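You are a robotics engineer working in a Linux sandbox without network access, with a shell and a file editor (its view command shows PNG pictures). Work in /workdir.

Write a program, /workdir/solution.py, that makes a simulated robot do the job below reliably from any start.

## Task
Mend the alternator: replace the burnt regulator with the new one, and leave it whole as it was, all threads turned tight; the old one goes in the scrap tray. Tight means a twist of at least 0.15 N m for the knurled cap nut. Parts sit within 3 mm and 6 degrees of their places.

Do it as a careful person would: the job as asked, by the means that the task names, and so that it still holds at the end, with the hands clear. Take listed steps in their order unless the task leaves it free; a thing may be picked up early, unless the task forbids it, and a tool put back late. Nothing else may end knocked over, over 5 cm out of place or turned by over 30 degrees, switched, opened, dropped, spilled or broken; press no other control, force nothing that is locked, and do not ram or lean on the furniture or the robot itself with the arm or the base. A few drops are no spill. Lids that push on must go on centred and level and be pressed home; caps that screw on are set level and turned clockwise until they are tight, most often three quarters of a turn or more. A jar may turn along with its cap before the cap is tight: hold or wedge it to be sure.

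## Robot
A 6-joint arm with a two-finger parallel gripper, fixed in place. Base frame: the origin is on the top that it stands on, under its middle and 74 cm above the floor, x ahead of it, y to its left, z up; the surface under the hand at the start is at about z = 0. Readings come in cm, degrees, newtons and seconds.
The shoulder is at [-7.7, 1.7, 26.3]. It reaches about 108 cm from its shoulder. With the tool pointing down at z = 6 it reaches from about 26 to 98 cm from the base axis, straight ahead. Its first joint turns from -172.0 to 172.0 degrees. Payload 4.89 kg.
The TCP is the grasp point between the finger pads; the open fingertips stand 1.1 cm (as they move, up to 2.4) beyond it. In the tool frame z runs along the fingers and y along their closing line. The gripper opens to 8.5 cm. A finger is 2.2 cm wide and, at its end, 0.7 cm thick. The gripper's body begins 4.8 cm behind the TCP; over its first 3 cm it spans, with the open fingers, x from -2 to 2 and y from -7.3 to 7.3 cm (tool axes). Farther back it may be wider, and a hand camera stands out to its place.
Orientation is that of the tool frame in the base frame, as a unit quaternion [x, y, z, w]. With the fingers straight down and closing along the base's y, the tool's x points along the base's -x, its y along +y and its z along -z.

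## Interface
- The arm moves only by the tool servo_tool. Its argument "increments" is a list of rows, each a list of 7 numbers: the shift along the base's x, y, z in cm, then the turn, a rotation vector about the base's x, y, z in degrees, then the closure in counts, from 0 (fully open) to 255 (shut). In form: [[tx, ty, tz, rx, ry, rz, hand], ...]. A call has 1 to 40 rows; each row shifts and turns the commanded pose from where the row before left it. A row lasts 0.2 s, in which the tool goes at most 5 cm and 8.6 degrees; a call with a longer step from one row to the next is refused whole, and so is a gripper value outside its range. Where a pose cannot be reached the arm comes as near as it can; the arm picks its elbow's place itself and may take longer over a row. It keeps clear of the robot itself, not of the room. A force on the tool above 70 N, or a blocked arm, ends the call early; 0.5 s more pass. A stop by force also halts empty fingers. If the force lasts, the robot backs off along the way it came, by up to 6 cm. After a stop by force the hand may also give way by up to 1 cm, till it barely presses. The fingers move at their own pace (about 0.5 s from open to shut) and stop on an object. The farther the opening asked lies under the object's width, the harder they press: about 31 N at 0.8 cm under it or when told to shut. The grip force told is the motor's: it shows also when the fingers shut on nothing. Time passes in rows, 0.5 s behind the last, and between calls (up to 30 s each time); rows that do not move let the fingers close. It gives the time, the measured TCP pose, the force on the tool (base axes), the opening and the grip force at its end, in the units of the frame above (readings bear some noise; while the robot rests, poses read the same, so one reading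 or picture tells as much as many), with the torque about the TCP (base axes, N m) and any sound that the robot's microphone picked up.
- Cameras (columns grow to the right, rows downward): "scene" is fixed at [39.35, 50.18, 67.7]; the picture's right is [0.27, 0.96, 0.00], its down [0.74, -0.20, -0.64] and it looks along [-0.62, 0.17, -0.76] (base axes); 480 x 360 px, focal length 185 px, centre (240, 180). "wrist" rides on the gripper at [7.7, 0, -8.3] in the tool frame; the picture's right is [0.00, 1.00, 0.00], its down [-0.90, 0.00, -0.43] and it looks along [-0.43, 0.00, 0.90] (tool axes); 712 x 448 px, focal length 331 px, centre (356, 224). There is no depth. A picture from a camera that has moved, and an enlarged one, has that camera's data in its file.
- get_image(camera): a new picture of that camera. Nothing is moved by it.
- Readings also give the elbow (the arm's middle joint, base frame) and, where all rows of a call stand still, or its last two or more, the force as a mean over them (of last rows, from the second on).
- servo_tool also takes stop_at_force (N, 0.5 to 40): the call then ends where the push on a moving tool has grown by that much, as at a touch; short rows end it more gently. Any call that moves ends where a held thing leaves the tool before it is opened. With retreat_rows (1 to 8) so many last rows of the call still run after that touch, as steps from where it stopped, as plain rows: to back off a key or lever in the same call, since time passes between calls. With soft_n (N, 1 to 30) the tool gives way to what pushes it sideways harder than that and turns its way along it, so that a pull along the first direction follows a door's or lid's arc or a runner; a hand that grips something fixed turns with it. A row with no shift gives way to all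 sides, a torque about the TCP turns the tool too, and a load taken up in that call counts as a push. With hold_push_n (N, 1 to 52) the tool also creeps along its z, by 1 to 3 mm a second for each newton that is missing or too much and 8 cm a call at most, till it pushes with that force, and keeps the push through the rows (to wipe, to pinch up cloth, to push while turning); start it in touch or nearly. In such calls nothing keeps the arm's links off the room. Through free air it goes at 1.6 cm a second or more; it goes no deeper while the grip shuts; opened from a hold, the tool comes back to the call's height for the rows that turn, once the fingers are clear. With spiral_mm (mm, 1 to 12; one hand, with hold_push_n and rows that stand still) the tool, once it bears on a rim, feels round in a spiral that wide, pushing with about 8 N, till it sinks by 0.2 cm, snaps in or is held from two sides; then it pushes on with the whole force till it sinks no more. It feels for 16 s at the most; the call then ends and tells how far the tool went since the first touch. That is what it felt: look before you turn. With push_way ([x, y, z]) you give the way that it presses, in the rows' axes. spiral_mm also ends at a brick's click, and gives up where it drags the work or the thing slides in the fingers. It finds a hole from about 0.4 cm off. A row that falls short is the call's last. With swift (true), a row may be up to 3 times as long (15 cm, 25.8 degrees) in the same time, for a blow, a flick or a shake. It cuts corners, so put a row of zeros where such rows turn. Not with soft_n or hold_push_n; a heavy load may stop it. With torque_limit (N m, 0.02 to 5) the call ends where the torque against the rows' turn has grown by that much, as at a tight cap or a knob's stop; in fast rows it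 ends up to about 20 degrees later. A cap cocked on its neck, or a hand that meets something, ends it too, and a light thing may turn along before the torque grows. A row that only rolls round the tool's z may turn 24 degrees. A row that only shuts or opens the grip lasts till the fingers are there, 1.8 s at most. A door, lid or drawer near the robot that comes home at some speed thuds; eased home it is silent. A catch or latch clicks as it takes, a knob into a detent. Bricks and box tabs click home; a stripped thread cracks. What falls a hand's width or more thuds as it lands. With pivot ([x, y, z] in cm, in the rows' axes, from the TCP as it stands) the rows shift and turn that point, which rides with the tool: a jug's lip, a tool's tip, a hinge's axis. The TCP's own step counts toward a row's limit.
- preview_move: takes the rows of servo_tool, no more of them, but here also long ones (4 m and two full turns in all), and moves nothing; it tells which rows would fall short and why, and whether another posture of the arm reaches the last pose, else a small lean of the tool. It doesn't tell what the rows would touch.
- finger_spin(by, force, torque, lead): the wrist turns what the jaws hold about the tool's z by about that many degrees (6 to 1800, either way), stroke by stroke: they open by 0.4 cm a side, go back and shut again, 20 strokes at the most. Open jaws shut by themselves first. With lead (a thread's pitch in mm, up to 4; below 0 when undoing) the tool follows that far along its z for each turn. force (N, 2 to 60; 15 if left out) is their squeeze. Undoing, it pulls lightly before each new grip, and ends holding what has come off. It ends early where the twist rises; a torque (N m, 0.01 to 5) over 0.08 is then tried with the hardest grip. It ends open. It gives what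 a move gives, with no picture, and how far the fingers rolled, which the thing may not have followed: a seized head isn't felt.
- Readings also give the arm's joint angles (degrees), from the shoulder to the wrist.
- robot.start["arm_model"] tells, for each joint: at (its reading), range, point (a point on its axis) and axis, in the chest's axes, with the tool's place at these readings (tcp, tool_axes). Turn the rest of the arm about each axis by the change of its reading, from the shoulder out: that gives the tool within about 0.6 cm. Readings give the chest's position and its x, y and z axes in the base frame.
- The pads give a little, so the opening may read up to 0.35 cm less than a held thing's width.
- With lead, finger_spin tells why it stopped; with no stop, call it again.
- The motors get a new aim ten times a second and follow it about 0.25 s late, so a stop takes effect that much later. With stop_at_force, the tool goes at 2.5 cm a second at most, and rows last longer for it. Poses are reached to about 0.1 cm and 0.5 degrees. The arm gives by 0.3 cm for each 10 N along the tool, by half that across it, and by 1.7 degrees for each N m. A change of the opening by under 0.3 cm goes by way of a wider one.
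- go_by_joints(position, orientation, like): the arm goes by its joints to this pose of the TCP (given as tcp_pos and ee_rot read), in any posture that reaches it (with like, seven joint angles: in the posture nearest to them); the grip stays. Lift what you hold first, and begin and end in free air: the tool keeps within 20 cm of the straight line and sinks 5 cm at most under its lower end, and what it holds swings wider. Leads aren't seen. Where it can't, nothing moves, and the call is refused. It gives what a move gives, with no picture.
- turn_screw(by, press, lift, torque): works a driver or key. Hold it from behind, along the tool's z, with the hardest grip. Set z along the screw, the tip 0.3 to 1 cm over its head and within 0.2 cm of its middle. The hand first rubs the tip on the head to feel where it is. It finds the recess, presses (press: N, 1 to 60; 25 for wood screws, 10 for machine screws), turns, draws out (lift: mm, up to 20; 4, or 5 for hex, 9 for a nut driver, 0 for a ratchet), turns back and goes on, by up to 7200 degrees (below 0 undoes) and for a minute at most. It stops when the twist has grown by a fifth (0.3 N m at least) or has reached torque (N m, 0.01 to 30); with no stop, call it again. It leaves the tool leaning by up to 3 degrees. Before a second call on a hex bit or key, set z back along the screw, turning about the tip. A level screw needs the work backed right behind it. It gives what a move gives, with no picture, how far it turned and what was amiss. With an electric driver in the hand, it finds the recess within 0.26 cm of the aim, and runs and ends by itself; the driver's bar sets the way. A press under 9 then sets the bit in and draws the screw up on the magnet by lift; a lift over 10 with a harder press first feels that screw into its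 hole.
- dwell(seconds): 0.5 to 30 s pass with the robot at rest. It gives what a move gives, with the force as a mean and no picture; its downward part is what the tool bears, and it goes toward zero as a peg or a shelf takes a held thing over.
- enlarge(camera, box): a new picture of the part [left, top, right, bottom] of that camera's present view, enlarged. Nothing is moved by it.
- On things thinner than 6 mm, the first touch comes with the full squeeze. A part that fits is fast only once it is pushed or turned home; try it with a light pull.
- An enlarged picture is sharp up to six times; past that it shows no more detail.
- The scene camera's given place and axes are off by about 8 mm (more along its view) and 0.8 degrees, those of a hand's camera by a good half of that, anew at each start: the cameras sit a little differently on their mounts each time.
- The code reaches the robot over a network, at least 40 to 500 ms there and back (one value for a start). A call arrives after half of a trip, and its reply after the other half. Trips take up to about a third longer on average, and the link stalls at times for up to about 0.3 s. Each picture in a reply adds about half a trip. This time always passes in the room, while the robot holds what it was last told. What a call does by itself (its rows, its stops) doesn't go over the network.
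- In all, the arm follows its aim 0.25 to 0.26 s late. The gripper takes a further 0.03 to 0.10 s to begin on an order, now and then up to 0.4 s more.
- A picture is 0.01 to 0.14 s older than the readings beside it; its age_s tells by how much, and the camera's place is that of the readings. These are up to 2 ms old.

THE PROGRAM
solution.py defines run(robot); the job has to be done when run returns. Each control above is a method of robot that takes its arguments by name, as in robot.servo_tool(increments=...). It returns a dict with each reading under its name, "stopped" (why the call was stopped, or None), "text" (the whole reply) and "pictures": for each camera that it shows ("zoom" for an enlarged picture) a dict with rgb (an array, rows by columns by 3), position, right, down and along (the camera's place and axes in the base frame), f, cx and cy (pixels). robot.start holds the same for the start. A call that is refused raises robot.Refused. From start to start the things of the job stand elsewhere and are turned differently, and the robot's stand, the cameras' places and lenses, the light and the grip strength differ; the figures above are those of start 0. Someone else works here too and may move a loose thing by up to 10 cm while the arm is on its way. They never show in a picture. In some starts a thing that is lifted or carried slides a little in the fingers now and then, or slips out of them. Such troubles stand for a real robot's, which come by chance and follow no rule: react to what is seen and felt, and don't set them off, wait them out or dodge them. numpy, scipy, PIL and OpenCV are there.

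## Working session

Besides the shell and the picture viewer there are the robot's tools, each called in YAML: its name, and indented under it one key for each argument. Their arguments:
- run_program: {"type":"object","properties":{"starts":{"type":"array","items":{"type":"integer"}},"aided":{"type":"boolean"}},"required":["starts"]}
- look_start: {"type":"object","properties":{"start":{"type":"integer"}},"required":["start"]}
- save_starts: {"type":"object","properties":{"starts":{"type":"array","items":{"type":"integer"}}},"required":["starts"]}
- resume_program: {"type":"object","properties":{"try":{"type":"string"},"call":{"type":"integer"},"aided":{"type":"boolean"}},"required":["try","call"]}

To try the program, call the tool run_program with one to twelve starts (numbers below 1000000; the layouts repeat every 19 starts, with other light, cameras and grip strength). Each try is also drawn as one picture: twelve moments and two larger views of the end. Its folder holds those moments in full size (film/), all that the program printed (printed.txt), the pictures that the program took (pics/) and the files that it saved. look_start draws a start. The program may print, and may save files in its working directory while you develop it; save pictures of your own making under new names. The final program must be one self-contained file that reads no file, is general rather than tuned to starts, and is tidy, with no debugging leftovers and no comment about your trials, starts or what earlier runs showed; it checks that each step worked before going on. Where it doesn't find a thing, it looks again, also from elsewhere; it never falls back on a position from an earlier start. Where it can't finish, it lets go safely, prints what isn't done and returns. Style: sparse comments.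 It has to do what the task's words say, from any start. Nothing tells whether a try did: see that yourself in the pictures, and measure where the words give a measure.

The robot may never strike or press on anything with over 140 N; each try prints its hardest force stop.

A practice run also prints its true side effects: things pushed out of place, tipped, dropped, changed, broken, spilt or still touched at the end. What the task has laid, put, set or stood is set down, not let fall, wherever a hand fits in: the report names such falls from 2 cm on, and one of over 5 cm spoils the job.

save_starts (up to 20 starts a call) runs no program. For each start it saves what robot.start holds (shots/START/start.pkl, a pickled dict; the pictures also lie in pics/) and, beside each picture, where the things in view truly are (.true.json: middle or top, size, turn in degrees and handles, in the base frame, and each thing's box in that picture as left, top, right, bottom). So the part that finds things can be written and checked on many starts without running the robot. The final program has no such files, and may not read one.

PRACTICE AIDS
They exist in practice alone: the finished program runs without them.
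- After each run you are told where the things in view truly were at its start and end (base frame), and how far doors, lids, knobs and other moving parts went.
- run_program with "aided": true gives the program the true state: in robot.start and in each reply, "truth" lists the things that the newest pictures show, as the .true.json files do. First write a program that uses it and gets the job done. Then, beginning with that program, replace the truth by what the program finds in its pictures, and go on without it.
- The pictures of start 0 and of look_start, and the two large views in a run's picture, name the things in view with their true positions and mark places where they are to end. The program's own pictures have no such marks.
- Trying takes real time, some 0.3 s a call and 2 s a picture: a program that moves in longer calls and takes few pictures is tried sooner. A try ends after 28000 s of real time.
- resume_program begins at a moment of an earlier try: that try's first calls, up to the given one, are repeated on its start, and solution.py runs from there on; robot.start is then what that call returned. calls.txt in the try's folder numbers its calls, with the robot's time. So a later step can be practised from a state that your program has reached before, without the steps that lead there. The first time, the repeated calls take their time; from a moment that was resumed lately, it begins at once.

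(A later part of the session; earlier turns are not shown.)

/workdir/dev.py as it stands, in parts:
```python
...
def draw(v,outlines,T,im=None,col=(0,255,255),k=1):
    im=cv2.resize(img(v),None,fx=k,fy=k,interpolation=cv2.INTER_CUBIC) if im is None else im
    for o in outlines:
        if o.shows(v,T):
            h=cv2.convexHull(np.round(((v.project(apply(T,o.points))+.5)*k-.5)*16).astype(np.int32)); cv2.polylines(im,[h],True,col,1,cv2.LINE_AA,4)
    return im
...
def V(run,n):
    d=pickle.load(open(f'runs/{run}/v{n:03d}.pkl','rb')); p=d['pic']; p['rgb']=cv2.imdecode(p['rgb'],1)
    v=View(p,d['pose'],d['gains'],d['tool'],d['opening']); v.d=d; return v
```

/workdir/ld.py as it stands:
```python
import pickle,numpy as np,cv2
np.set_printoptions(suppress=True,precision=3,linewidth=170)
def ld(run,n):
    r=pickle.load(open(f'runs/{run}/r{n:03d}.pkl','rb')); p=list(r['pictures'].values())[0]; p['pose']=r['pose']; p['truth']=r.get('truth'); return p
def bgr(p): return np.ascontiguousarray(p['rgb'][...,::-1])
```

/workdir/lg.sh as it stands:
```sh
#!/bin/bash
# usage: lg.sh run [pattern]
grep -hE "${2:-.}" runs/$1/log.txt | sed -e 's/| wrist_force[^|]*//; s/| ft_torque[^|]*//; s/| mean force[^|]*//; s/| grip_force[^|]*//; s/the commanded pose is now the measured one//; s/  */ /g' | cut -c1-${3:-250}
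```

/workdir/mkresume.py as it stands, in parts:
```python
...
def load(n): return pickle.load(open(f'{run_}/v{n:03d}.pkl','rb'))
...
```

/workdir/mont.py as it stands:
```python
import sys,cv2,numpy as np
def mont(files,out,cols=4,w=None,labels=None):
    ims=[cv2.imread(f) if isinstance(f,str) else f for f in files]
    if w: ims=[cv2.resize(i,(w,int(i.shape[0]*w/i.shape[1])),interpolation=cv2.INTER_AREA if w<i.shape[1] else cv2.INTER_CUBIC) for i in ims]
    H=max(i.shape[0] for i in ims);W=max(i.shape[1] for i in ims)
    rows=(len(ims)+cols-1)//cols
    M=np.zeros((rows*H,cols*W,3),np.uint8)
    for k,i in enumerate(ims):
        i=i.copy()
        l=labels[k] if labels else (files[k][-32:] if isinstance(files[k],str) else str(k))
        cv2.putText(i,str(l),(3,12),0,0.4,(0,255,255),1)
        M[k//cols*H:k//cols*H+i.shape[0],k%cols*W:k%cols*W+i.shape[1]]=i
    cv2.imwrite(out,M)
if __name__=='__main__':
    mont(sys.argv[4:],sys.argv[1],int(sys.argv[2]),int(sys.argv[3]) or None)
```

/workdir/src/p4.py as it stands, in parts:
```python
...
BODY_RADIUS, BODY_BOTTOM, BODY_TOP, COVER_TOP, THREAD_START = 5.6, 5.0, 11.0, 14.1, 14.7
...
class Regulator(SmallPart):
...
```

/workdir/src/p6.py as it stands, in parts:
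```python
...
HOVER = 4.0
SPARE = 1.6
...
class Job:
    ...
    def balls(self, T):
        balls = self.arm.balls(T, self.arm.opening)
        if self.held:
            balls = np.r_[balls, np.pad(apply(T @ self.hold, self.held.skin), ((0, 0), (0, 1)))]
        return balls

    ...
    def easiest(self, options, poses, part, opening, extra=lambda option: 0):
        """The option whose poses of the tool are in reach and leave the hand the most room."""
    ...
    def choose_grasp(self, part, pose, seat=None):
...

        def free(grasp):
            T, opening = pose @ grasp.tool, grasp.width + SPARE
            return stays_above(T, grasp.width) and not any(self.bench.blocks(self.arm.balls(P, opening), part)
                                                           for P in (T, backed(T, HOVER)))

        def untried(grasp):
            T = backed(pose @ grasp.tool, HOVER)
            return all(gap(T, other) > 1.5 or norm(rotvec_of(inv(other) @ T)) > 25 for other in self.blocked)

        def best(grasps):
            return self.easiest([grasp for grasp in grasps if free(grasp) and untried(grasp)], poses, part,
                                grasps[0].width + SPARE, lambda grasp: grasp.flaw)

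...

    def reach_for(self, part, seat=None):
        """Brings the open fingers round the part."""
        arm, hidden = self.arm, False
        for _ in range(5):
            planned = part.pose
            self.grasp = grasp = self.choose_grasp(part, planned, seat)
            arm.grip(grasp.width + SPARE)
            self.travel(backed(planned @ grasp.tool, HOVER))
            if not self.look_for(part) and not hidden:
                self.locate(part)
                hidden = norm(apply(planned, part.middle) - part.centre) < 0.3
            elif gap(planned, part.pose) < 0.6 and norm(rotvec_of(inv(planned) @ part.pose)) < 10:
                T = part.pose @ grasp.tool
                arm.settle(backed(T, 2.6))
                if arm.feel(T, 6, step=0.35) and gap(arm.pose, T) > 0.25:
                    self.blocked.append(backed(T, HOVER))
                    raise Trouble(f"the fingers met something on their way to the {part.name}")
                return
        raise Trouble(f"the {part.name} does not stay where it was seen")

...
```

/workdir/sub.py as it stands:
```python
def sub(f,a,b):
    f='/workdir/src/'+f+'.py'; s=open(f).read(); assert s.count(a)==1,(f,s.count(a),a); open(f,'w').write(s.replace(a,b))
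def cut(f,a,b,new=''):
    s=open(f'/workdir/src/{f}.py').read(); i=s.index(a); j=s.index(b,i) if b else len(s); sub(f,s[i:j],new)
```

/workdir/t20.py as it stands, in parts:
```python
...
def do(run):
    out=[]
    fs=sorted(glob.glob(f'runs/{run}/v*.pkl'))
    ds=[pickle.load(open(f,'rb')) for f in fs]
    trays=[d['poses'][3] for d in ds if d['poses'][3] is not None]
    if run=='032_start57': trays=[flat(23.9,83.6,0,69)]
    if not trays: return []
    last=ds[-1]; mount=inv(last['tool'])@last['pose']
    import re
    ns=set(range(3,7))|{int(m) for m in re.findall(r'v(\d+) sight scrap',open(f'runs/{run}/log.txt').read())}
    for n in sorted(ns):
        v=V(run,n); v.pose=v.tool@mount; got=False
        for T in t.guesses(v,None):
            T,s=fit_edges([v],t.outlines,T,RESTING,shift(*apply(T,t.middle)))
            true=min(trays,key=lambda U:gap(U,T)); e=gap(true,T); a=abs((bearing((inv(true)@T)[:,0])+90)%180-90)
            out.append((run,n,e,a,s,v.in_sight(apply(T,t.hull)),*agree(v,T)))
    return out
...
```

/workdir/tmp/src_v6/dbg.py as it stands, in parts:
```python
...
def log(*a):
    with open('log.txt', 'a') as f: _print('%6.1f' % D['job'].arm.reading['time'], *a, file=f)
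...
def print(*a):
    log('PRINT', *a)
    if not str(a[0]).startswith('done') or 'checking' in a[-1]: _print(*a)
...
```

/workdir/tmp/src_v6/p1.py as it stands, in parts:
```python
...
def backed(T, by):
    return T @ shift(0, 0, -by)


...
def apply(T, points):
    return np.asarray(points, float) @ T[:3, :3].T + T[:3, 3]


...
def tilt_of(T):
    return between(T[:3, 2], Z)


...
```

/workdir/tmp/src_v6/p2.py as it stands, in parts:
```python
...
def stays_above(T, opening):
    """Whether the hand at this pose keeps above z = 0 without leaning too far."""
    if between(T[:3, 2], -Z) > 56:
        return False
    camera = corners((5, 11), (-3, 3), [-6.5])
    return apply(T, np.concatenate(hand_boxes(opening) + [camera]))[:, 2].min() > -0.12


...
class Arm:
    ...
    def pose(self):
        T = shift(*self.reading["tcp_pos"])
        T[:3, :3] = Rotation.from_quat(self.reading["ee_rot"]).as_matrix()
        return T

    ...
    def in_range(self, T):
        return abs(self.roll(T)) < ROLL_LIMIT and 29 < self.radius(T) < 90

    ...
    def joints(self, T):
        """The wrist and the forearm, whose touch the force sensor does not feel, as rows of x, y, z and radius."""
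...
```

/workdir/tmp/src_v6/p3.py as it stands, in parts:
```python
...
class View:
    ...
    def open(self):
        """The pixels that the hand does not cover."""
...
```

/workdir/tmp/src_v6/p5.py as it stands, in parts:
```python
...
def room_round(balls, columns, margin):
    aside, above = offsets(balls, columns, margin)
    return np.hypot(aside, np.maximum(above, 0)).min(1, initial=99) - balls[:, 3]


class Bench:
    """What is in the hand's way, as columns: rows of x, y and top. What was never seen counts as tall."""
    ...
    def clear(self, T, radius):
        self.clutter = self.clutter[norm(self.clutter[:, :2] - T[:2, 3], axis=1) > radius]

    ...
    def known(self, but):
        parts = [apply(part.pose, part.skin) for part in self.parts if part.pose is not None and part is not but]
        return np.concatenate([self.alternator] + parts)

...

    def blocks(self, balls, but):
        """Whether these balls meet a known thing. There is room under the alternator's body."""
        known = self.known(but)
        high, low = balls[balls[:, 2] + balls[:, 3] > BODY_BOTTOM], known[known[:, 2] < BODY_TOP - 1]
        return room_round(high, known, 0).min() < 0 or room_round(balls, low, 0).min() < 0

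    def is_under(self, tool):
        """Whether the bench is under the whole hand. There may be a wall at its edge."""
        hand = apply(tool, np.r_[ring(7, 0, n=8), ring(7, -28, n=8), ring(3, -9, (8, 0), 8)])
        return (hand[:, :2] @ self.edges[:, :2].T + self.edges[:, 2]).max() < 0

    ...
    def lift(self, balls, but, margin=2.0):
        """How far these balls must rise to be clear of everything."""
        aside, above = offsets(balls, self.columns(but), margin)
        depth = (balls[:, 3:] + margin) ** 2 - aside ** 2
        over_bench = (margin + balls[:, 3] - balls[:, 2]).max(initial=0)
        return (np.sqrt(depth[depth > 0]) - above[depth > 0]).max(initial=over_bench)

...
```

run_program:
  starts: [42,23,61,137,54,111,130,187,206,57,156,149]
  aided: true

```text
start 42: the program ran to its end; ended at 64 s after 34 calls; force stops 0; side effects: none; picture: runs/034_start42/film.png
truly, at the start (base frame, cm): regulator middle [26.7, -65.2, 1.1], turned -154.0 degrees; alternator cover middle [23.5, -52.0, 13.7], turned -90.0 degrees; knurled cap nut middle [23.5, -47.8, 14.9], turned -90.0 degrees; knurled cap nut middle [23.5, -56.2, 14.9], turned -90.0 degrees; alt scrap top [13.6, -81.2, 0.4], turned -78.0 degrees
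truly, at the end (base frame, cm): regulator middle [26.7, -65.2, 1.1], turned -154.0 degrees; alternator cover middle [23.5, -52.0, 13.7], turned -90.0 degrees; knurled cap nut middle [23.5, -47.8, 14.9], turned -90.0 degrees; knurled cap nut middle [23.5, -56.2, 14.9], turned -90.0 degrees; alt scrap top [13.6, -81.2, 0.4], turned -78.0 degrees; scrap tray middle [13.6, -81.2, 1.4], turned -78.0 degrees
new regulator [ 26.5 -65.    1.1] yaw -154 first off by 0.1; scrap tray [ 13.5 -81.2   1.4] yaw 102 first off by 0.3; site [ 23.51 -51.99] -90.0 views 12

start 23: the program ran to its end; ended at 65 s after 32 calls; force stops 0; side effects: none; picture: runs/034_start23/film.png
truly, at the start (base frame, cm): regulator middle [26.6, -65.3, 1.1], turned -154.0 degrees; alternator cover middle [23.5, -52.0, 13.7], turned -90.0 degrees; knurled cap nut middle [23.5, -47.8, 14.9], turned -90.0 degrees; knurled cap nut middle [23.5, -56.2, 14.9], turned -90.0 degrees; alt scrap top [13.5, -81.2, 0.4], turned -78.0 degrees; scrap tray middle [13.5, -81.2, 1.4], turned -78.0 degrees
truly, at the end (base frame, cm): regulator middle [26.6, -65.3, 1.1], turned -154.0 degrees; alternator cover middle [23.5, -52.0, 13.7], turned -90.0 degrees; knurled cap nut middle [23.5, -47.8, 14.9], turned -90.0 degrees; knurled cap nut middle [23.5, -56.2, 14.9], turned -90.0 degrees; alt scrap top [13.5, -81.2, 0.4], turned -78.0 degrees; scrap tray middle [13.5, -81.2, 1.4], turned -78.0 degrees
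new regulator [ 26.5 -65.    1.1] yaw -154 first off by 0.0; scrap tray [ 13.5 -81.2   1.4] yaw 102 first off by 0.1; site [ 23.5  -51.99] -89.9 views 12

start 61: the program ran to its end; ended at 68 s after 34 calls; force stops 0; side effects: none; picture: runs/034_start61/film.png
truly, at the start (base frame, cm): regulator middle [26.7, -65.2, 1.1], turned -154.0 degrees; alternator cover middle [23.5, -52.0, 13.7], turned -90.0 degrees; knurled cap nut middle [23.5, -47.8, 14.9], turned -90.0 degrees; knurled cap nut middle [23.5, -56.2, 14.9], turned -90.0 degrees; alt scrap top [13.6, -81.2, 0.4], turned -78.0 degrees
truly, at the end (base frame, cm): regulator middle [26.7, -65.2, 1.1], turned -154.0 degrees; alternator cover middle [23.5, -52.0, 13.7], turned -90.0 degrees; knurled cap nut middle [23.5, -47.8, 14.9], turned -90.0 degrees; knurled cap nut middle [23.5, -56.2, 14.9], turned -90.0 degrees; alt scrap top [13.6, -81.2, 0.4], turned -78.0 degrees; scrap tray middle [13.6, -81.2, 1.4], turned -78.0 degrees
new regulator [ 26.5 -65.    1.1] yaw -154 first off by 0.1; scrap tray [ 13.5 -81.2   1.4] yaw 103 first off by 0.2; site [ 23.53 -52.  ] -89.9 views 12

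start 137: the program ran to its end; ended at 57 s after 32 calls; force stops 0; side effects: none; picture: runs/034_start137/film.png
truly, at the start (base frame, cm): regulator middle [26.6, -65.3, 1.1], turned -154.0 degrees; alternator cover middle [23.5, -52.0, 13.7], turned -90.0 degrees; knurled cap nut middle [23.5, -47.8, 14.9], turned -90.0 degrees; knurled cap nut middle [23.5, -56.2, 14.9], turned -90.0 degrees; alt scrap top [13.5, -81.2, 0.4], turned -78.0 degrees
truly, at the end (base frame, cm): regulator middle [26.6, -65.3, 1.1], turned -154.0 degrees; alternator cover middle [23.5, -52.0, 13.7], turned -90.0 degrees; knurled cap nut middle [23.5, -47.8, 14.9], turned -90.0 degrees; knurled cap nut middle [23.5, -56.2, 14.9], turned -90.0 degrees; alt scrap top [13.5, -81.2, 0.4], turned -78.0 degrees; scrap tray middle [13.5, -81.2, 1.4], turned -78.0 degrees
new regulator [ 26.5 -65.    1.1] yaw -154 first off by 0.1; scrap tray [ 13.4 -81.2   1.4] yaw 102 first off by 0.3; site [ 23.49 -52.01] -90.0 views 12

start 54: the program ran to its end; ended at 56 s after 33 calls; force stops 0; side effects: none; picture: runs/034_start54/film.png
truly, at the start (base frame, cm): regulator middle [18.0, -63.8, 1.1], turned -141.0 degrees; alternator cover middle [23.5, -52.0, 13.7], turned -90.0 degrees; knurled cap nut middle [23.5, -47.8, 14.9], turned -90.0 degrees; knurled cap nut middle [23.5, -56.2, 14.9], turned -90.0 degrees; alt scrap top [7.7, -73.2, 0.4], turned -79.0 degrees; scrap tray middle [7.7, -73.2, 1.4], turned -79.0 degrees
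truly, at the end (base frame, cm): regulator middle [18.0, -63.8, 1.1], turned -141.0 degrees; alternator cover middle [23.5, -52.0, 13.7], turned -90.0 degrees; knurled cap nut middle [23.5, -47.8, 14.9], turned -90.0 degrees; knurled cap nut middle [23.5, -56.2, 14.9], turned -90.0 degrees; alt scrap top [7.7, -73.2, 0.4], turned -79.0 degrees; scrap tray middle [7.7, -73.2, 1.4], turned -79.0 degrees; leaflet middle [45.4, -77.1, 13.3], turned -92.0 degrees
new regulator [ 17.8 -63.6   1.1] yaw -141 first off by 0.1; scrap tray [  7.7 -73.1   1.4] yaw 101 first off by 0.2; site [ 23.53 -52.  ] -90.0 views 12

start 111: the program ran to its end; ended at 59 s after 35 calls; force stops 0; side effects: none; picture: runs/034_start111/film.png
truly, at the start (base frame, cm): regulator middle [18.0, -63.8, 1.1], turned -141.0 degrees; alternator cover middle [23.5, -52.0, 13.7], turned -90.0 degrees; knurled cap nut middle [23.5, -47.8, 14.9], turned -90.0 degrees; knurled cap nut middle [23.5, -56.2, 14.9], turned -90.0 degrees; alt scrap top [7.7, -73.2, 0.4], turned -79.0 degrees
truly, at the end (base frame, cm): regulator middle [18.0, -63.8, 1.1], turned -141.0 degrees; alternator cover middle [23.5, -52.0, 13.7], turned -90.0 degrees; knurled cap nut middle [23.5, -47.8, 14.9], turned -90.0 degrees; knurled cap nut middle [23.5, -56.2, 14.9], turned -90.0 degrees; alt scrap top [7.7, -73.2, 0.4], turned -79.0 degrees; scrap tray middle [7.7, -73.2, 1.4], turned -79.0 degrees; leaflet middle [45.4, -77.1, 13.3], turned -92.0 degrees
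new regulator [ 17.8 -63.6   1.1] yaw -140 first off by 0.0; scrap tray [  7.7 -73.1   1.4] yaw 101 first off by 0.1; site [ 23.53 -51.99] -90.0 views 12

start 130: the program ran to its end; ended at 60 s after 34 calls; force stops 0; side effects: none; picture: runs/034_start130/film.png
truly, at the start (base frame, cm): regulator middle [18.0, -63.8, 1.1], turned -141.0 degrees; alternator cover middle [23.5, -52.0, 13.7], turned -90.0 degrees; knurled cap nut middle [23.5, -47.8, 14.9], turned -90.0 degrees; knurled cap nut middle [23.5, -56.2, 14.9], turned -90.0 degrees; alt scrap top [7.7, -73.2, 0.4], turned -79.0 degrees; scrap tray middle [7.7, -73.2, 1.4], turned -79.0 degrees
truly, at the end (base frame, cm): regulator middle [18.0, -63.8, 1.1], turned -141.0 degrees; alternator cover middle [23.5, -52.0, 13.7], turned -90.0 degrees; knurled cap nut middle [23.5, -47.8, 14.9], turned -90.0 degrees; knurled cap nut middle [23.5, -56.2, 14.9], turned -90.0 degrees; alt scrap top [7.7, -73.2, 0.4], turned -79.0 degrees; scrap tray middle [7.7, -73.2, 1.4], turned -79.0 degrees; leaflet middle [45.4, -77.1, 13.3], turned -92.0 degrees
new regulator [ 17.8 -63.6   1.1] yaw -141 first off by 0.1; scrap tray [  7.6 -73.1   1.4] yaw 101 first off by 0.2; site [ 23.51 -51.99] -90.1 views 12

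start 187: the program ran to its end; ended at 61 s after 35 calls; force stops 0; side effects: none; picture: runs/034_start187/film.png
truly, at the start (base frame, cm): regulator middle [18.0, -63.8, 1.1], turned -141.0 degrees; alternator cover middle [23.5, -52.0, 13.7], turned -90.0 degrees; knurled cap nut middle [23.5, -47.8, 14.9], turned -90.0 degrees; knurled cap nut middle [23.5, -56.2, 14.9], turned -90.0 degrees; alt scrap top [7.7, -73.2, 0.4], turned -79.0 degrees; scrap tray middle [7.7, -73.2, 1.4], turned -79.0 degrees
truly, at the end (base frame, cm): regulator middle [18.0, -63.8, 1.1], turned -141.0 degrees; alternator cover middle [23.5, -52.0, 13.7], turned -90.0 degrees; knurled cap nut middle [23.5, -47.8, 14.9], turned -90.0 degrees; knurled cap nut middle [23.5, -56.2, 14.9], turned -90.0 degrees; alt scrap top [7.7, -73.2, 0.4], turned -79.0 degrees; scrap tray middle [7.7, -73.2, 1.4], turned -79.0 degrees; leaflet middle [45.4, -77.1, 13.3], turned -92.0 degrees
new regulator [ 17.8 -63.5   1.1] yaw -141 first off by 0.1; scrap tray [  7.7 -73.1   1.4] yaw 101 first off by 0.1; site [ 23.51 -51.98] -90.2 views 12

start 206: the program ran to its end; ended at 60 s after 33 calls; force stops 0; side effects: none; picture: runs/034_start206/film.png
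truly, at the start (base frame, cm): regulator middle [18.0, -63.8, 1.1], turned -141.0 degrees; alternator cover middle [23.5, -52.0, 13.7], turned -90.0 degrees; knurled cap nut middle [23.5, -47.8, 14.9], turned -90.0 degrees; knurled cap nut middle [23.5, -56.2, 14.9], turned -90.0 degrees; alt scrap top [7.7, -73.2, 0.4], turned -79.0 degrees
truly, at the end (base frame, cm): regulator middle [18.0, -63.8, 1.1], turned -141.0 degrees; alternator cover middle [23.5, -52.0, 13.7], turned -90.0 degrees; knurled cap nut middle [23.5, -47.8, 14.9], turned -90.0 degrees; knurled cap nut middle [23.5, -56.2, 14.9], turned -90.0 degrees; alt scrap top [7.7, -73.2, 0.4], turned -79.0 degrees; scrap tray middle [7.7, -73.2, 1.4], turned -79.0 degrees; leaflet middle [45.4, -77.1, 13.3], turned -92.0 degrees
new regulator [ 17.8 -63.6   1.1] yaw -140 first off by 0.1; scrap tray [  7.7 -73.1   1.4] yaw 101 first off by 0.2; site [ 23.52 -51.98] -90.0 views 12

start 57: the program ran to its end; ended at 71 s after 38 calls; force stops 0; side effects: none; picture: runs/034_start57/film.png
truly, at the start (base frame, cm): regulator middle [32.4, 59.9, 1.1], turned 71.0 degrees; alternator cover middle [21.5, 52.0, 13.7], turned 90.0 degrees; knurled cap nut middle [21.5, 47.8, 14.9], turned 90.0 degrees; knurled cap nut middle [21.5, 56.2, 14.9], turned 90.0 degrees; alt scrap top [23.9, 83.6, 0.4], turned 69.0 degrees
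truly, at the end (base frame, cm): regulator middle [32.4, 59.9, 1.1], turned 71.0 degrees; alternator cover middle [21.5, 52.0, 13.7], turned 90.0 degrees; knurled cap nut middle [21.5, 47.8, 14.9], turned 90.0 degrees; knurled cap nut middle [21.5, 56.2, 14.9], turned 90.0 degrees; alt scrap top [23.9, 83.6, 0.4], turned 69.0 degrees; scrap tray middle [23.9, 83.6, 1.4], turned 69.0 degrees; leaflet middle [1.9, 86.7, 13.3], turned 99.0 degrees
new regulator [32.7 59.8  1.1] yaw 71 first off by 0.1; scrap tray [23.9 83.5  1.4] yaw 68 first off by 0.1; site [21.51 51.97] 89.8 views 13

start 156: the program ran to its end; ended at 62 s after 33 calls; force stops 0; side effects: none; picture: runs/034_start156/film.png
truly, at the start (base frame, cm): regulator middle [26.7, -65.2, 1.1], turned -154.0 degrees; alternator cover middle [23.5, -52.0, 13.7], turned -90.0 degrees; knurled cap nut middle [23.5, -47.8, 14.9], turned -90.0 degrees; knurled cap nut middle [23.5, -56.2, 14.9], turned -90.0 degrees; alt scrap top [13.6, -81.2, 0.4], turned -78.0 degrees
truly, at the end (base frame, cm): regulator middle [26.7, -65.2, 1.1], turned -154.0 degrees; alternator cover middle [23.5, -52.0, 13.7], turned -90.0 degrees; knurled cap nut middle [23.5, -47.8, 14.9], turned -90.0 degrees; knurled cap nut middle [23.5, -56.2, 14.9], turned -90.0 degrees; alt scrap top [13.6, -81.2, 0.4], turned -78.0 degrees; scrap tray middle [13.6, -81.2, 1.4], turned -78.0 degrees
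new regulator [ 26.5 -65.    1.1] yaw -154 first off by 0.0; scrap tray [ 13.5 -81.2   1.4] yaw 102 first off by 0.2; site [ 23.52 -51.99] -89.9 views 12

start 149: the program ran to its end; ended at 65 s after 33 calls; force stops 0; side effects: none; picture: runs/034_start149/film.png
truly, at the start (base frame, cm): regulator middle [18.0, -63.8, 1.1], turned -141.0 degrees; alternator cover middle [23.5, -52.0, 13.7], turned -90.0 degrees; knurled cap nut middle [23.5, -47.8, 14.9], turned -90.0 degrees; knurled cap nut middle [23.5, -56.2, 14.9], turned -90.0 degrees; alt scrap top [7.7, -73.2, 0.4], turned -79.0 degrees
truly, at the end (base frame, cm): regulator middle [18.0, -63.8, 1.1], turned -141.0 degrees; alternator cover middle [23.5, -52.0, 13.7], turned -90.0 degrees; knurled cap nut middle [23.5, -56.2, 14.9], turned -90.0 degrees; alt scrap top [7.7, -73.2, 0.4], turned -79.0 degrees; scrap tray middle [7.7, -73.2, 1.4], turned -79.0 degrees; leaflet middle [45.4, -77.1, 13.3], turned -92.0 degrees
new regulator [ 17.8 -63.6   1.1] yaw -141 first off by 0.0; scrap tray [  7.7 -73.1   1.4] yaw 101 first off by 0.1; site [ 23.51 -52.01] -90.1 views 12
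```

```bash
cd /workdir; cp -r src tmp/src_v7; for s in 49 51 59 64; do echo == $s; ./lg.sh 032_start$s . 210 | grep -B3 -A4 -E 'looking again' | grep -v finger_spin; done
```

```text
== 49
 640.7 v44 sight cap nut True [ -5.33 -15. 0. ] r[ 0. 0. -30.] [0.99]
 646.3 v45 hold cap nut [ 0.04 -0. 0.1 ] r[-0.2 -0.3 0.1] w 2.2 [0.96] at [ -5.36 -14.97 -0.01] r[ -0. -0. -30.]
 648.7 > servo_tool {} tcp_pos: [31.53, -36.46, 19.86] | gripper_width: 0.0 | heard: thud | stopped in row 12: the held thing left the tool; 
 652.0 PRINT a part slipped out of the fingers; looking again
 658.8 v46 sight cap nut False [ -5.47 -14.94 0. ] r[ 0. 0. -30.] [0.0]
 658.8 v47 sight cap nut False [ -5.47 -14.94 0. ] r[ 0. 0. -30.] [0.0]
 671.5 v51 examine cap nut [ 7. -21.9 0.8] True [ 7.31 -21.41 1.6 ] r[131.5 122.9 0. ] c [ 7.31 -21.41 0.8 ] [0.0, 0.96, 0.99, 0.45, 0.36, 0.45, 0.44, 0.53]
 671.5 pinch flaw 25.0 up [0.5 0.87 0. ] lean 36
== 51
 510.6 v27 sight burnt regulator True [-0. -2.88 11. ] r[0. 0. 0.] [0.86]
 515.9 v28 hold burnt regulator [-0.01 0. -0.03] r[0. 0.1 0.2] w 4.39 [0.72] at [ 0.08 -2.89 11.01] r[-0. 0. 0.]
 525.8 v29 sight scrap tray True [23.53 2.3 0. ] r[ 0. 0. 19.3] [0.94]
 530.6 PRINT the burnt regulator does not sit in the fingers as it should; looking again
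 545.5 v32 sight burnt regulator True [ 20.71 -12.02 0. ] r[ 0. 0. -30.1] [0.17, 0.3, 0.23, 0.28, 0.99]
 558.1 v35 examine burnt regulator [ 20.7 -12. 1.1] True [ 20.73 -12.02 0. ] r[ 0. 0. -30.2] c [ 20.73 -12.02 1.1 ] [0.98, 0.98, 0.83, 0.62, 0.66, 0.8, 0.99, 0.6]
 567.8 v36 sight burnt regulator True [ 20.72 -12.04 0. ] r[ 0. 0. -30.1] [0.98]
 573.1 v37 hold burnt regulator [-0.09 -0. 0.12] r[-0. -0.1 0. ] w 4.38 [0.93] at [ 20.74 -11.95 -0.11] r[ 0. -0. -30.1]
== 59
 231.1 v14 hold cap nut [-0.05 0.02 0.08] r[ 0.1 -0. 0.1] w 2.2 [0.98] at [-4.14 -0.05 15.22] r[ 0.5 -0.2 -120. ]
 233.3 > servo_tool {} tcp_pos: [25.61, 36.38, 21.5] | gripper_width: 0.0 | heard: thud | stopped in row 13: the held thing left the tool; 
 237.0 PRINT a part slipped out of the fingers; looking again
 243.3 v15 sight cap nut True [-13.15 -7.61 0. ] r[ 0. 0. -90.] [0.0, 1.0]
 256.5 v18 examine cap nut [-13.2 -7.6 0.8] True [-13.16 -7.58 0. ] r[ -0. 0. 126.7] c [-13.16 -7.58 0.8 ] [0.96, 0.96, 0.57, 0.38, 0.44, 0.43, 0.63, 0.43]
 264.8 v19 sight cap nut True [-13.14 -7.63 0. ] r[ -0. 0. 126.7] [1.0]
 269.4 v20 hold cap nut [-0.02 0.02 0.01] r[ 0.1 -0.1 -0.2] w 2.16 [0.9] at [-13.01 -7.6 -0.01] r[ -0. 0. 127.1]
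--
 502.2 v29 sight cover True [-0. 0.02 11. ] r[ 0. 0. -0.] [0.98]
 506.8 v30 hold cover [ 0.05 0.01 -0.07] r[-0.2 0.1 0.4] w 2.38 [0.8] at [ 0. 0.17 10.99] r[ 0.4 -0.1 -0.5]
 515.2 > servo_tool {} tcp_pos: [-4.99, 43.66, 11.31] | gripper_width: 0.0 | heard: thud | stopped in row 11: the held thing left the tool; 
 517.9 PRINT a part slipped out of the fingers; looking again
 522.8 v31 sight cover False [-6.81 18.82 0. ] r[ 0. 0. 30.1] [0.02, 0.0]
 522.8 v32 sight cover True [-15. 19.98 0. ] r[ 0. 0. 32.2] [0.1, 0.28, 0.79, 0.83]
 542.1 v35 examine cover [-15. 20. 1.5] True [-14.96 19.94 0. ] r[ 0. 0. 33.] c [-14.96 19.94 1.55] [0.9, 0.9, 0.9, 0.73, 0.89, 0.73, 0.88, 0.91]
 552.3 v36 sight cover True [-15.02 19.9 0. ] r[ 0. 0. 31.3] [0.67]
== 64
 440.3 v18 hold cap nut [-0.02 0.01 0.02] r[ 0.1 -0.1 -0.2] w 2.17 [0.93] at [ 4.14 0.02 15.12] r[-0.2 0.5 40. ]
 446.7 > servo_tool {} tcp_pos: [46.66, -34.65, 8.0] | gripper_width: 0.0 | heard: thud
 449.8 PRINT a part slipped out of the fingers; looking again
 456.7 v19 sight cap nut False [ 5.42 -15.01 0. ] r[ 0. 0. -14.9] [0.0]
 456.7 v20 sight cap nut True [ 6.72 -20.73 0. ] r[ 0. 0. 44.8] [0.0, 1.0]
 475.2 v23 examine cap nut [ 6.7 -20.7 0.8] True [ 6.71 -20.69 0. ] r[ 0. -0. 115.3] c [ 6.71 -20.69 0.8 ] [1.0, 1.0, 0.58, 0.42, 0.48, 0.41, 0.39, 0.53]
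 486.0 v24 sight cap nut True [ 6.72 -20.69 0. ] r[ 0. -0. 115.3] [0.99]
```

```bash
cd /workdir && cat > t23.py <<'E'
from dev import *
p=Regulator('o','brown',True); ims=[]
for n in (28,30,31):
    v=V('032_start51',n); T=v.tool@v.d['hold']; ims.append(cv2.resize(draw(v,p.outlines,T),(534,336)))
cv2.imwrite('tmp/a.png',np.hstack(ims))
E
python3 t23.py; ./lg.sh 032_start51 . 200 | awk '$1>525 && $1<546'; grep -h ' hold ' runs/023*/log.txt runs/032*/log.txt | sed 's/  */ /g' | python3 -c "
import sys,re,collections,numpy as np
R=collections.defaultdict(list)
for l in sys.stdin:
    m=re.search(r'hold (.*?) \[(.*?)\] r\[(.*?)\] w \S+ \[(.*?)\]',l); s=eval('['+m[4]+']'); d=[float(x) for x in m[2].split()]; r=[float(x) for x in m[3].split()]
    R[m[1],len(s)].append(max(s))
    if max(map(abs,d))>0.25 or max(map(abs,r))>2.5: print(l.strip()[:150])
for k,v in R.items(): print(k,len(v),sorted(v)[:6])
"
```

```text
 525.8 v29 sight scrap tray True [23.53 2.3 0. ] r[ 0. 0. 19.3] [0.94]
 530.6 PRINT the burnt regulator does not sit in the fingers as it should; looking again
 545.5 v32 sight burnt regulator True [ 20.71 -12.02 0. ] r[ 0. 0. -30.1] [0.17, 0.3, 0.23, 0.28, 0.99]
536.0 v34 hold cover [0.13 0.02 0.11] r[ 0. 1.3 -7.3] w 2.33 [0.84, 0.98] at [ 11.23 -19.09 3.49] r[ 0.3 1.4 -6.9]
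817.8 v83 hold new regulator [-0.06 0.01 0.26] r[-0.1 2.9 0.1] w 2.21 [0.79, 0.88] at [22.72 4.62 4.18] r[73.6 59.8 55.6]
242.5 v14 hold cap nut [0.08 0.01 0.28] r[-0.1 -2.3 0.1] w 2.21 [0.76, 0.94] at [-15.51 -8.79 3.25] r[ 2.1 -1.1 0.1]
464.8 v19 hold cap nut [0.11 0. 0.25] r[-0. -3.1 -0.1] w 2.19 [0.81, 0.91] at [ 5.56 -14.91 3.25] r[ 0. -4. 120.2]
('cap nut', 1) 94 [0.74, 0.88, 0.88, 0.89, 0.9, 0.9]
('cap nut', 2) 91 [0.91, 0.92, 0.93, 0.93, 0.93, 0.93]
('cover', 1) 45 [0.67, 0.7, 0.71, 0.73, 0.79, 0.8]
('cover', 2) 44 [0.73, 0.75, 0.82, 0.89, 0.9, 0.91]
('burnt regulator', 1) 23 [0.61, 0.65, 0.66, 0.66, 0.66, 0.67]
('burnt regulator', 2) 22 [0.84, 0.88, 0.88, 0.89, 0.89, 0.9]
('new regulator', 1) 30 [0.59, 0.76, 0.86, 0.89, 0.9, 0.9]
('new regulator', 2) 27 [0.88, 0.92, 0.92, 0.92, 0.93, 0.93]
```

View /workdir/tmp/a.png

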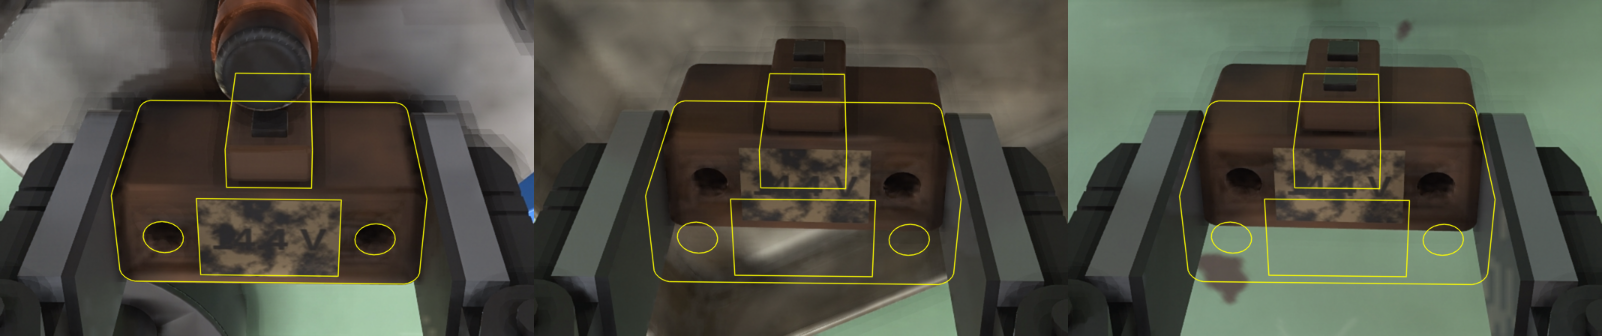

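```bash
cd /workdir && cat > t24.py <<'E'
import re,glob,numpy as np,pickle,cv2
from numpy.linalg import inv
import matplotlib; matplotlib.use('Agg')
E
python3 t24.py 2>&1 | tail -1; cat > t24.py <<'E'
from dev import *
import re
vec=lambda s:np.array([float(x) for x in s.split()])
out=[]
for f in sorted(glob.glob('runs/0[123]*/log.txt')):
    L=open(f).read().split('\n')
    for i,l in enumerate(L):
        m=re.search(r'INJECTED DROP (.*) tool at \[(.*)\]',l)
        if not m: continue
        end=None
        for k in L[i+1:]:
            if ' hold ' in k or 'INJECT' in k: break
            q=re.search(r'(sight|examine) %s (True|False).*T\[(.*)\] y(\S+) t(\S+)'%m[1],k)
            if q and (q[2]=='True' or vec(q[3])[2]<-20): end=(vec(q[3]),q[5]); break
        out.append((m[1],f[5:-8],vec(m[2]),end))
for name in ('cap nut','cover','burnt regulator','new regulator'):
    R=[o for o in out if o[0]==name]; got=[o for o in R if o[3] is not None and o[3][0][2]>-5]
    d=[norm((o[2]-o[3][0])[:2]) for o in got if o[3][0][2]<6]
    r=np.array([norm(o[3][0][:2]) for o in got]); z=np.array([o[3][0][2] for o in got])
    print(name,len(R),'lost',len(R)-len(got),'on top',(z>6).sum(),'r<9',np.sort(r[(z<6)&(r<9.5)]).round(1),'travel',np.percentile(d,[25,50,75,90,100]).round(0))
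    print('   lost:',[(o[1],o[2].tolist()) for o in R if not any(o is g for g in got) and o[1]>'024'])
ims=[]
for run in ('032_start37','032_start41','032_start44','032_start58','032_start64','031_start1004','031_start1005','031_start1015'):
    site,cols=pickle.load(open(f'runs/{run}/bench.pkl','rb')); c=apply(inv(site),cols); im=np.full((363,363,3),255,np.uint8)
    for x,y,z in c[np.argsort(c[:,2])]: cv2.circle(im,(int(181+3*x),int(181-3*y)),2,[int(220-7*z)]*3,-1)
    for m in re.finditer(r'sight (cap nut|cover) True \[(.*?)\]',open(f'runs/{run}/log.txt').read()):
        x,y,z=vec(m[2]); cv2.circle(im,(int(181+3*x),int(181-3*y)),3 if 'nut' in m[1] else 16,(0,0,255),1)
    x,y,_=apply(inv(site),[6,0,0]); cv2.circle(im,(int(181+3*x),int(181-3*y)),8,(255,0,0),-1); cv2.putText(im,run,(5,15),0,.5,(0,255,255))
    ims.append(im)
cv2.imwrite('tmp/a.png',np.vstack([np.hstack(ims[:4]),np.hstack(ims[4:])]))
E
python3 t24.py
```

```text
ModuleNotFoundError: No module named 'matplotlib'
cap nut 82 lost 8 on top 13 r<9 [5.7 7.7 7.9 8.  9.4 9.4] travel [ 1.  2.  8. 23. 35.]
   lost: [('027_start1013', [-4.2, -0.6, 19.7]), ('027_start1014', [-3.3, -4.3, 19.7]), ('027_start1015', [-4.4, -9.4, 21.4]), ('031_start1005', [1.4, -8.0, 21.6]), ('031_start1009', [-6.4, -2.1, 19.8]), ('031_start1013', [5.0, -4.0, 21.4])]
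cover 70 lost 11 on top 12 r<9 [] travel [ 4. 13. 19. 26. 36.]
   lost: [('024_start14', [3.8, -4.5, 23.3]), ('024_start2', [-0.0, 3.5, 23.3]), ('024_start4', [-4.0, -10.6, 23.4]), ('027_start1002', [6.0, -5.0, 23.5]), ('027_start1004', [-2.7, -6.3, 23.2]), ('027_start1018', [-2.4, -2.1, 23.2]), ('031_start1004', [-2.7, -6.2, 23.2]), ('031_start1018', [21.9, -22.6, 25.4])]
burnt regulator 21 lost 5 on top 7 r<9 [5.3] travel [ 5.  9. 15. 22. 25.]
   lost: [('027_start1013', [5.4, -1.4, 19.5]), ('027_start1014', [5.8, -4.5, 18.3]), ('031_start1018', [9.0, -3.5, 18.9])]
new regulator 27 lost 2 on top 4 r<9 [7.7] travel [ 2.  5. 15. 20. 36.]
   lost: [('027_start1013', [1.3, -3.4, 18.8]), ('031_start1016', [8.3, -4.3, 18.7])]
```

View /workdir/tmp/a.png

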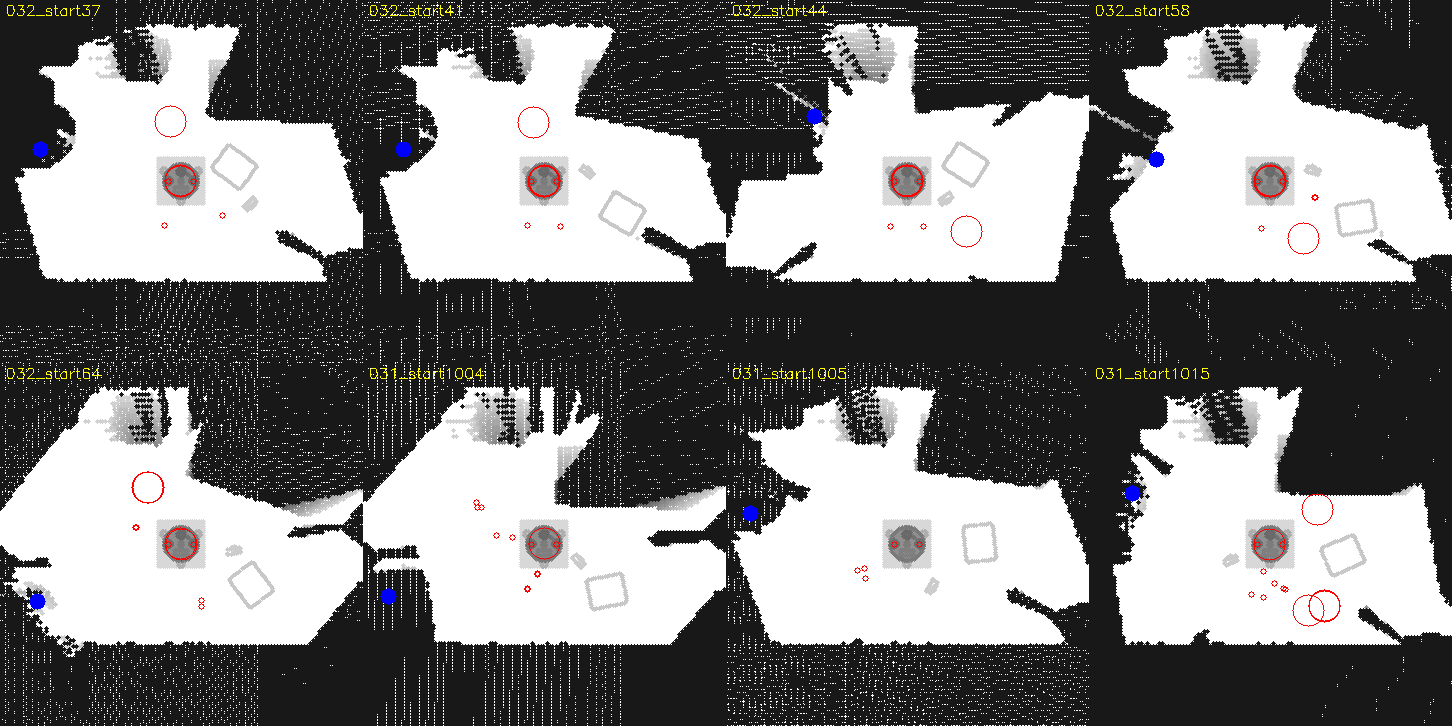

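```bash
cd /workdir && cat > t25.py <<'E'
from dev import *
np.set_printoptions(precision=1,suppress=True,linewidth=200)
def job_of(run,n=None):
    fs=sorted(glob.glob(f'runs/{run}/v*.pkl')); d=pickle.load(open(fs[-1 if n is None else n-1],'rb'))
    rb=types.SimpleNamespace(start=pickle.load(open('shots/0/start.pkl','rb')),preview_move=lambda **k:{},Refused=KeyError)
    j=Job(rb); j.site=d['site']; mount=inv(d['tool'])@d['pose']; vs=[V(run,k) for k in range(3,7)]
    for v in vs: v.pose=v.tool@mount
    j.bench=Bench(j.site,vs,j.parts); j.arm.aim=d['tool']
    e=V(run,11).d['poses']
    for p,T in zip(j.parts,d['poses']): p.pose=T
    for k in (3,5): j.bench.clear(e[k] if e[k] is not None else j.parts[k].pose,j.parts[k].radius+2)
    return j
if __name__=='__main__':
  for run,k in (('031_start1002',5),('031_start1003',4),('031_start1011',5),('031_start1014',4),('031_start1018',0),('031_start1015',2)):
    j=job_of(run); p=j.parts[k]; print(run,p.name,apply(inv(j.site),p.centre),'up',p.pose[2,:3],'x',(inv(j.site)@p.pose)[:3,0])
    R=[]
    for g in p.pinches:
        T=p.pose@g.tool
        if not stays_above(T,g.width): continue
        rooms=[]
        for spare in (1.6,0.8):
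            b=np.concatenate([j.arm.balls(P,g.width+spare) for P in (T,backed(T,HOVER))]); known=j.bench.known(p)
            high,low=b[b[:,2]+b[:,3]>BODY_BOTTOM],known[known[:,2]<BODY_TOP-1]
            rooms.append(min(room_round(high,known,2).min(),room_round(b,low,2).min()))
        R.append((*rooms,g.flaw,g.width,180-tilt_of(T),j.arm.in_range(T),j.bench.lift(j.arm.joints(T),p,1)))
    R=np.array(R); print(R[np.argsort(-R[:,1])[:4]])
E
python3 t25.py
```

```text
031_start1002 new regulator [ 5.5 -5.4  1.7] up [ 0. -0.  1.] x [ 0.8 -0.7  0. ]
[[-1.7 -1.6  5.   4.4 54.   1.  12.1]
 [-1.6 -1.7  5.   4.4 54.   1.   1.9]
 [-1.6 -1.8  3.6  4.4 54.   1.  12.3]
 [-1.9 -1.8  3.8  4.4 18.   1.   0. ]]
031_start1003 burnt regulator [ 1.8 -2.4 13.3] up [-0.8 -0.6 -0. ] x [ 0.5  0.2 -0.8]
[[-0.2  0.2  3.8  2.2 15.7  1.   0. ]
 [-0.2  0.2  3.8  2.2 15.7  1.   0. ]
 [-0.2  0.2  3.2  2.2 33.6  1.   0. ]
 [-0.2  0.2  3.2  2.2 33.6  1.   0. ]]
031_start1011 new regulator [ 1.7 -1.6 12.7] up [-0.1 -0.6  0.8] x [ 0.9  0.3 -0.1]
[[-0.3 -0.2  5.   4.4 18.9  1.   0. ]
 [-0.4 -0.3  3.6  4.4 18.9  1.   0. ]
 [-0.3 -0.4  3.8  4.4 54.2  1.   0. ]
 [-0.3 -0.4  3.8  4.4 54.2  1.   0. ]]
031_start1014 burnt regulator [ 5.3 -0.3  1.6] up [-0. -0.  1.] x [-0.9  0.5 -0. ]
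[[-0.9 -1.   5.   4.4 54.   1.  18.5]
 [-1.2 -1.3  3.6  4.4 54.   1.  18.7]
 [-1.7 -1.5  4.4  4.4 36.   1.  10.4]
 [-1.5 -1.5  3.   4.4 36.   1.  10.5]]
031_start1018 cap nut [-5.1 -2.4  1.7] up [ 1.  0. -0.] x [ 0. -0.  1.]
[[ 0.6  0.6 23.4  1.6 36.   1.   9.7]
 [ 0.4  0.4 23.4  1.6 54.   1.  12.2]
 [ 0.3  0.3 22.   1.6 36.   1.  10.1]
 [ 0.2  0.2 22.   1.6 54.   1.  12.5]]
031_start1015 cover [17.1 10.8  5.4] up [ 0.2 -1.  -0. ] x [-0.5 -0.9  0.2]
[[ 7.5  7.5 22.8  0.5 54.6  0.  21.6]
 [ 2.6  2.6  2.2  2.4 54.2  1.   0. ]
 [ 1.6  1.7 22.8  0.5 54.6  1.  10.8]
 [ 1.6  1.7 22.8  0.5 54.6  0.  10.8]]
```

```bash
cd /workdir && cat > e6.py <<'E'
from sub import *
cut('p6','        def free(grasp):','        def untried(','''        def free(grasp, leeway):
            T, opening = pose @ grasp.tool, grasp.width + SPARE
            return stays_above(T, grasp.width) and all(self.bench.room(self.arm.balls(P, opening), part) > -leeway
                                                       for P in (T, backed(T, HOVER)))

''')
cut('p6','        def best(grasps):','    def reach_for(','''        def best(grasps, leeway=0.0):
            return self.easiest([grasp for grasp in grasps if free(grasp, leeway) and untried(grasp)], poses, part,
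                                grasps[0].width + SPARE, lambda grasp: grasp.flaw)

        with suppress(NoWay):
            return best(part.grasps)
        with suppress(NoWay):
            return best(part.pinches)
        return best(part.pinches, leeway=0.6)

''')
cut('p5','    def blocks(','    def is_under(','''    def room(self, balls, but):
        """How far these balls stay from known things, if they come close. It is free under the alternator's body."""
        known = self.known(but)
        high, low = balls[balls[:, 2] + balls[:, 3] > BODY_BOTTOM], known[known[:, 2] < BODY_TOP - 1]
        return min(room_round(high, known, 0).min(), room_round(balls, low, 0).min())

''')
E
python3 e6.py; grep -n "blocks" src/p?.py; ./lg.sh 031_start1004 'PRINT|INJECT|pinch|> servo|hold' 330 | grep -B5 -A2 leant; ./lg.sh 031_start1007 'PRINT|INJECT|pinch|> servo|hold|lower|examine' 250 | awk '$1>850' | head -24
```

```text
 748.0 v58 hold cap nut [ 0.02 -0.01 0.07] r[-0. 0.3 -0.1] w 2.14 [1.0, 1.0] at [ -5.49 -14.95 5.14] r[-90.2 155.6 0.1] T[ -5.48 -14.91 4.4 ] y-105 t180
 760.7 pinch flaw 25.0 up [0. 1. 0.] lean 36
 779.1 v61 hold cap nut [-0.04 -0.01 0.16] r[-0.3 -0.1 0. ] w 2.11 [0.97] at [ -5.48 -15.03 1.61] r[ 87.8 -157.2 -0. ] T[ -5.48 -15.01 0.8 ] y-106 t180
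 838.5 v62 hold cap nut [-0.04 -0.02 0.16] r[-0.3 -0.1 0. ] w 2.11 [1.0, 1.0] at [-22.19 12.35 4.65] r[ 29.7 -110.2 -110.5] T[-22.59 13.08 4.6 ] y-150 t90
 851.3 pinch flaw 4.4 up [0. 0. 1.] lean 54
 860.2 > servo_tool {'stop_at_force': 6} tcp_pos: [40.43, -27.4, 8.5] | gripper_width: 3.85 | the wrist leant on something, up to 71 N | hardest press of base, trunk or arm so far: 56 N | stops so far: 1 | stopped in row 31: the arm was blocked (hand on something outside); 
 869.3 PRINT the arm was stopped on its way; looking again
 891.8 pinch flaw 21.8 up [0.97 0.26 0. ] lean 15
 871.5 v70 examine cover [0.1 7.6 1.6] False [0.09 7.61 0. ] r[0. 0. 7.3] c [0.09 7.61 1.55] [0.08, 0.28, 0.36, 0.3, 0.39, 0.25, 0.2, 0.4] T[ 0.49 28.01 2. ] y-6 t164
 897.1 v73 examine cover [15.3 19.4 1.6] False [0.09 7.61 0. ] r[0. 0. 7.3] c [0.09 7.61 1.55] [0.0, 0.06, 0.04, 0.06, 0.05, 0.07, 0.05, 0.04] T[ 0.49 28.01 2. ] y-6 t164
 916.9 v76 examine cover [-4.2 0. 11.1] False [0.09 7.61 0. ] r[0. 0. 7.3] c [0.09 7.61 1.55] [0.14, 0.36, 0.34, 0.37, 0.33, 0.35, 0.38, 0.31] T[ 0.49 28.01 2. ] y-6 t164
 932.5 v79 examine cover [ 4.2 0. 11.1] False [0.09 7.61 0. ] r[0. 0. 7.3] c [0.09 7.61 1.55] [0.18, 0.4, 0.35, 0.34, 0.34, 0.3, 0.27, 0.27] T[ 0.49 28.01 2. ] y-6 t164
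 971.2 v85 examine cover [ 0.4 27.6 1.6] True [ 0.52 28.8 4.53] r[162.9 -5.9 -0.9] c [ 0.49 28.34 3.05] [0.0, 0.61, 0.85, 0.69, 0.84, 0.65, 0.83, 0.65] T[ 0.49 28.01 2. ] y-6 t164
 971.2 pinch flaw 41.0 up [ 0. 0.29 -0.96] lean 1
 989.3 v87 hold cover [-0.08 0.01 -0.08] r[0. 0.1 0.4] w 0.37 [0.65] at [ 0.64 28.94 4.5 ] r[162.9 -6.3 -0.8] T[ 0.49 28.21 2. ] y-8 t164
1006.6 v88 hold cover [-0.02 0.01 -0.08] r[-0.3 -1. 0.6] w 0.37 [0.75, 0.9] at [-0.2 21.51 8.02] r[ 45.2 168.1 23.4] T[ 0.22 22.11 5.5 ] y147 t164
1012.1 lower left -0.09 off [0.03 0.05 0.1 ] r[ 0.3 -0.1 -0.1] F [-2.0, -0.3, 0.7] touch True
1018.5 pinch flaw 22.8 up [-0. -1. -0.] lean 53
1031.5 v91 hold cover [-0.03 0.28 -0.01] r[-0.1 -0.3 -0.6] w 0.37 [0.64] at [ 0.16 21.39 4.45] r[ 44.3 168. 24.9] T[ 0.32 22.01 2.1 ] y145 t164
1049.4 v92 hold cover [ 0.25 0.26 -0.03] r[-0.2 -3.2 -0.8] w 0.37 [0.61, 0.85] at [-4.32 18.22 8.93] r[-85. 22.4 -23.3] T[-2.98 20.4 9.1 ] y-27 t89
1053.4 PRINT the cover met something before it was down; looking again
1098.1 v98 examine cover [-4.1 18.4 1.6] False [-4.14 18.38 0. ] r[ 0. 0. -29.9] c [-4.14 18.38 1.55] [0.07, 0.02, 0.02, 0.1, 0.09, 0.05, 0.04, 0.09] T[ 2.59 28.92 2. ] y-34 t164
1121.8 v101 examine cover [14.8 20.2 1.6] False [-4.14 18.38 0. ] r[ 0. 0. -29.9] c [-4.14 18.38 1.55] [0.0, 0.09, 0.04, 0.07, 0.05, 0.07, 0.06, 0.06] T[ 2.59 28.92 2. ] y-34 t164
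1141.6 v104 examine cover [-4.2 0. 11.1] False [-4.14 18.38 0. ] r[ 0. 0. -29.9] c [-4.14 18.38 1.55] [0.02, 0.3, 0.27, 0.32, 0.34, 0.28, 0.3, 0.37] T[ 2.59 28.92 2. ] y-34 t164
1159.8 v107 examine cover [ 4.2 0. 11.1] False [-4.14 18.38 0. ] r[ 0. 0. -29.9] c [-4.14 18.38 1.55] [0.16, 0.27, 0.32, 0.31, 0.27, 0.29, 0.3, 0.21] T[ 2.59 28.92 2. ] y-34 t164
1190.0 v113 examine cover [ 2.7 29.4 1.6] True [ 3.06 29.55 4.53] r[156.1 -49.2 -7.4] c [ 2.8 29.18 3.05] [0.02, 0.63, 0.82, 0.37, 0.82, 0.44, 0.82, 0.66] T[ 2.59 28.92 2. ] y-34 t164
1190.0 pinch flaw 41.0 up [ 0. 0.29 -0.96] lean 1
1205.4 v115 hold cover [ 0.08 -0.11 0.07] r[ 0.2 -0.1 0.2] w 0.37 [0.71] at [ 3.11 29.72 4.52] r[156. -49.4 -7.4] T[ 2.69 29.02 2. ] y-36 t164
1223.3 v116 hold cover [ 0.08 -0.1 0.07] r[ 0.2 -0.1 0.4] w 0.37 [0.95, 0.57] at [ 4.94 29.12 8.02] r[ 44.8 167.8 25.1] T[ 5.29 29.83 5.5 ] y150 t164
1229.1 lower left -0.14 off [ 0. -0. 0.12] r[-0.1 -0.3 0.1] F [-0.2, 0.1, 0.4] touch True
1251.9 v122 examine cover [ 5.2 29.5 3.1] True [ 4.8 29.32 4.53] r[ 61.8 160.8 24. ] c [ 5.1 29.65 3.05] [0.75, 0.6, 0.75, 0.6, 0.77, 0.61, 0.77, 0.6] T[ 5.29 29.83 2. ] y150 t163
1251.9 pinch flaw 22.8 up [-0. -1. -0.] lean 53
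```

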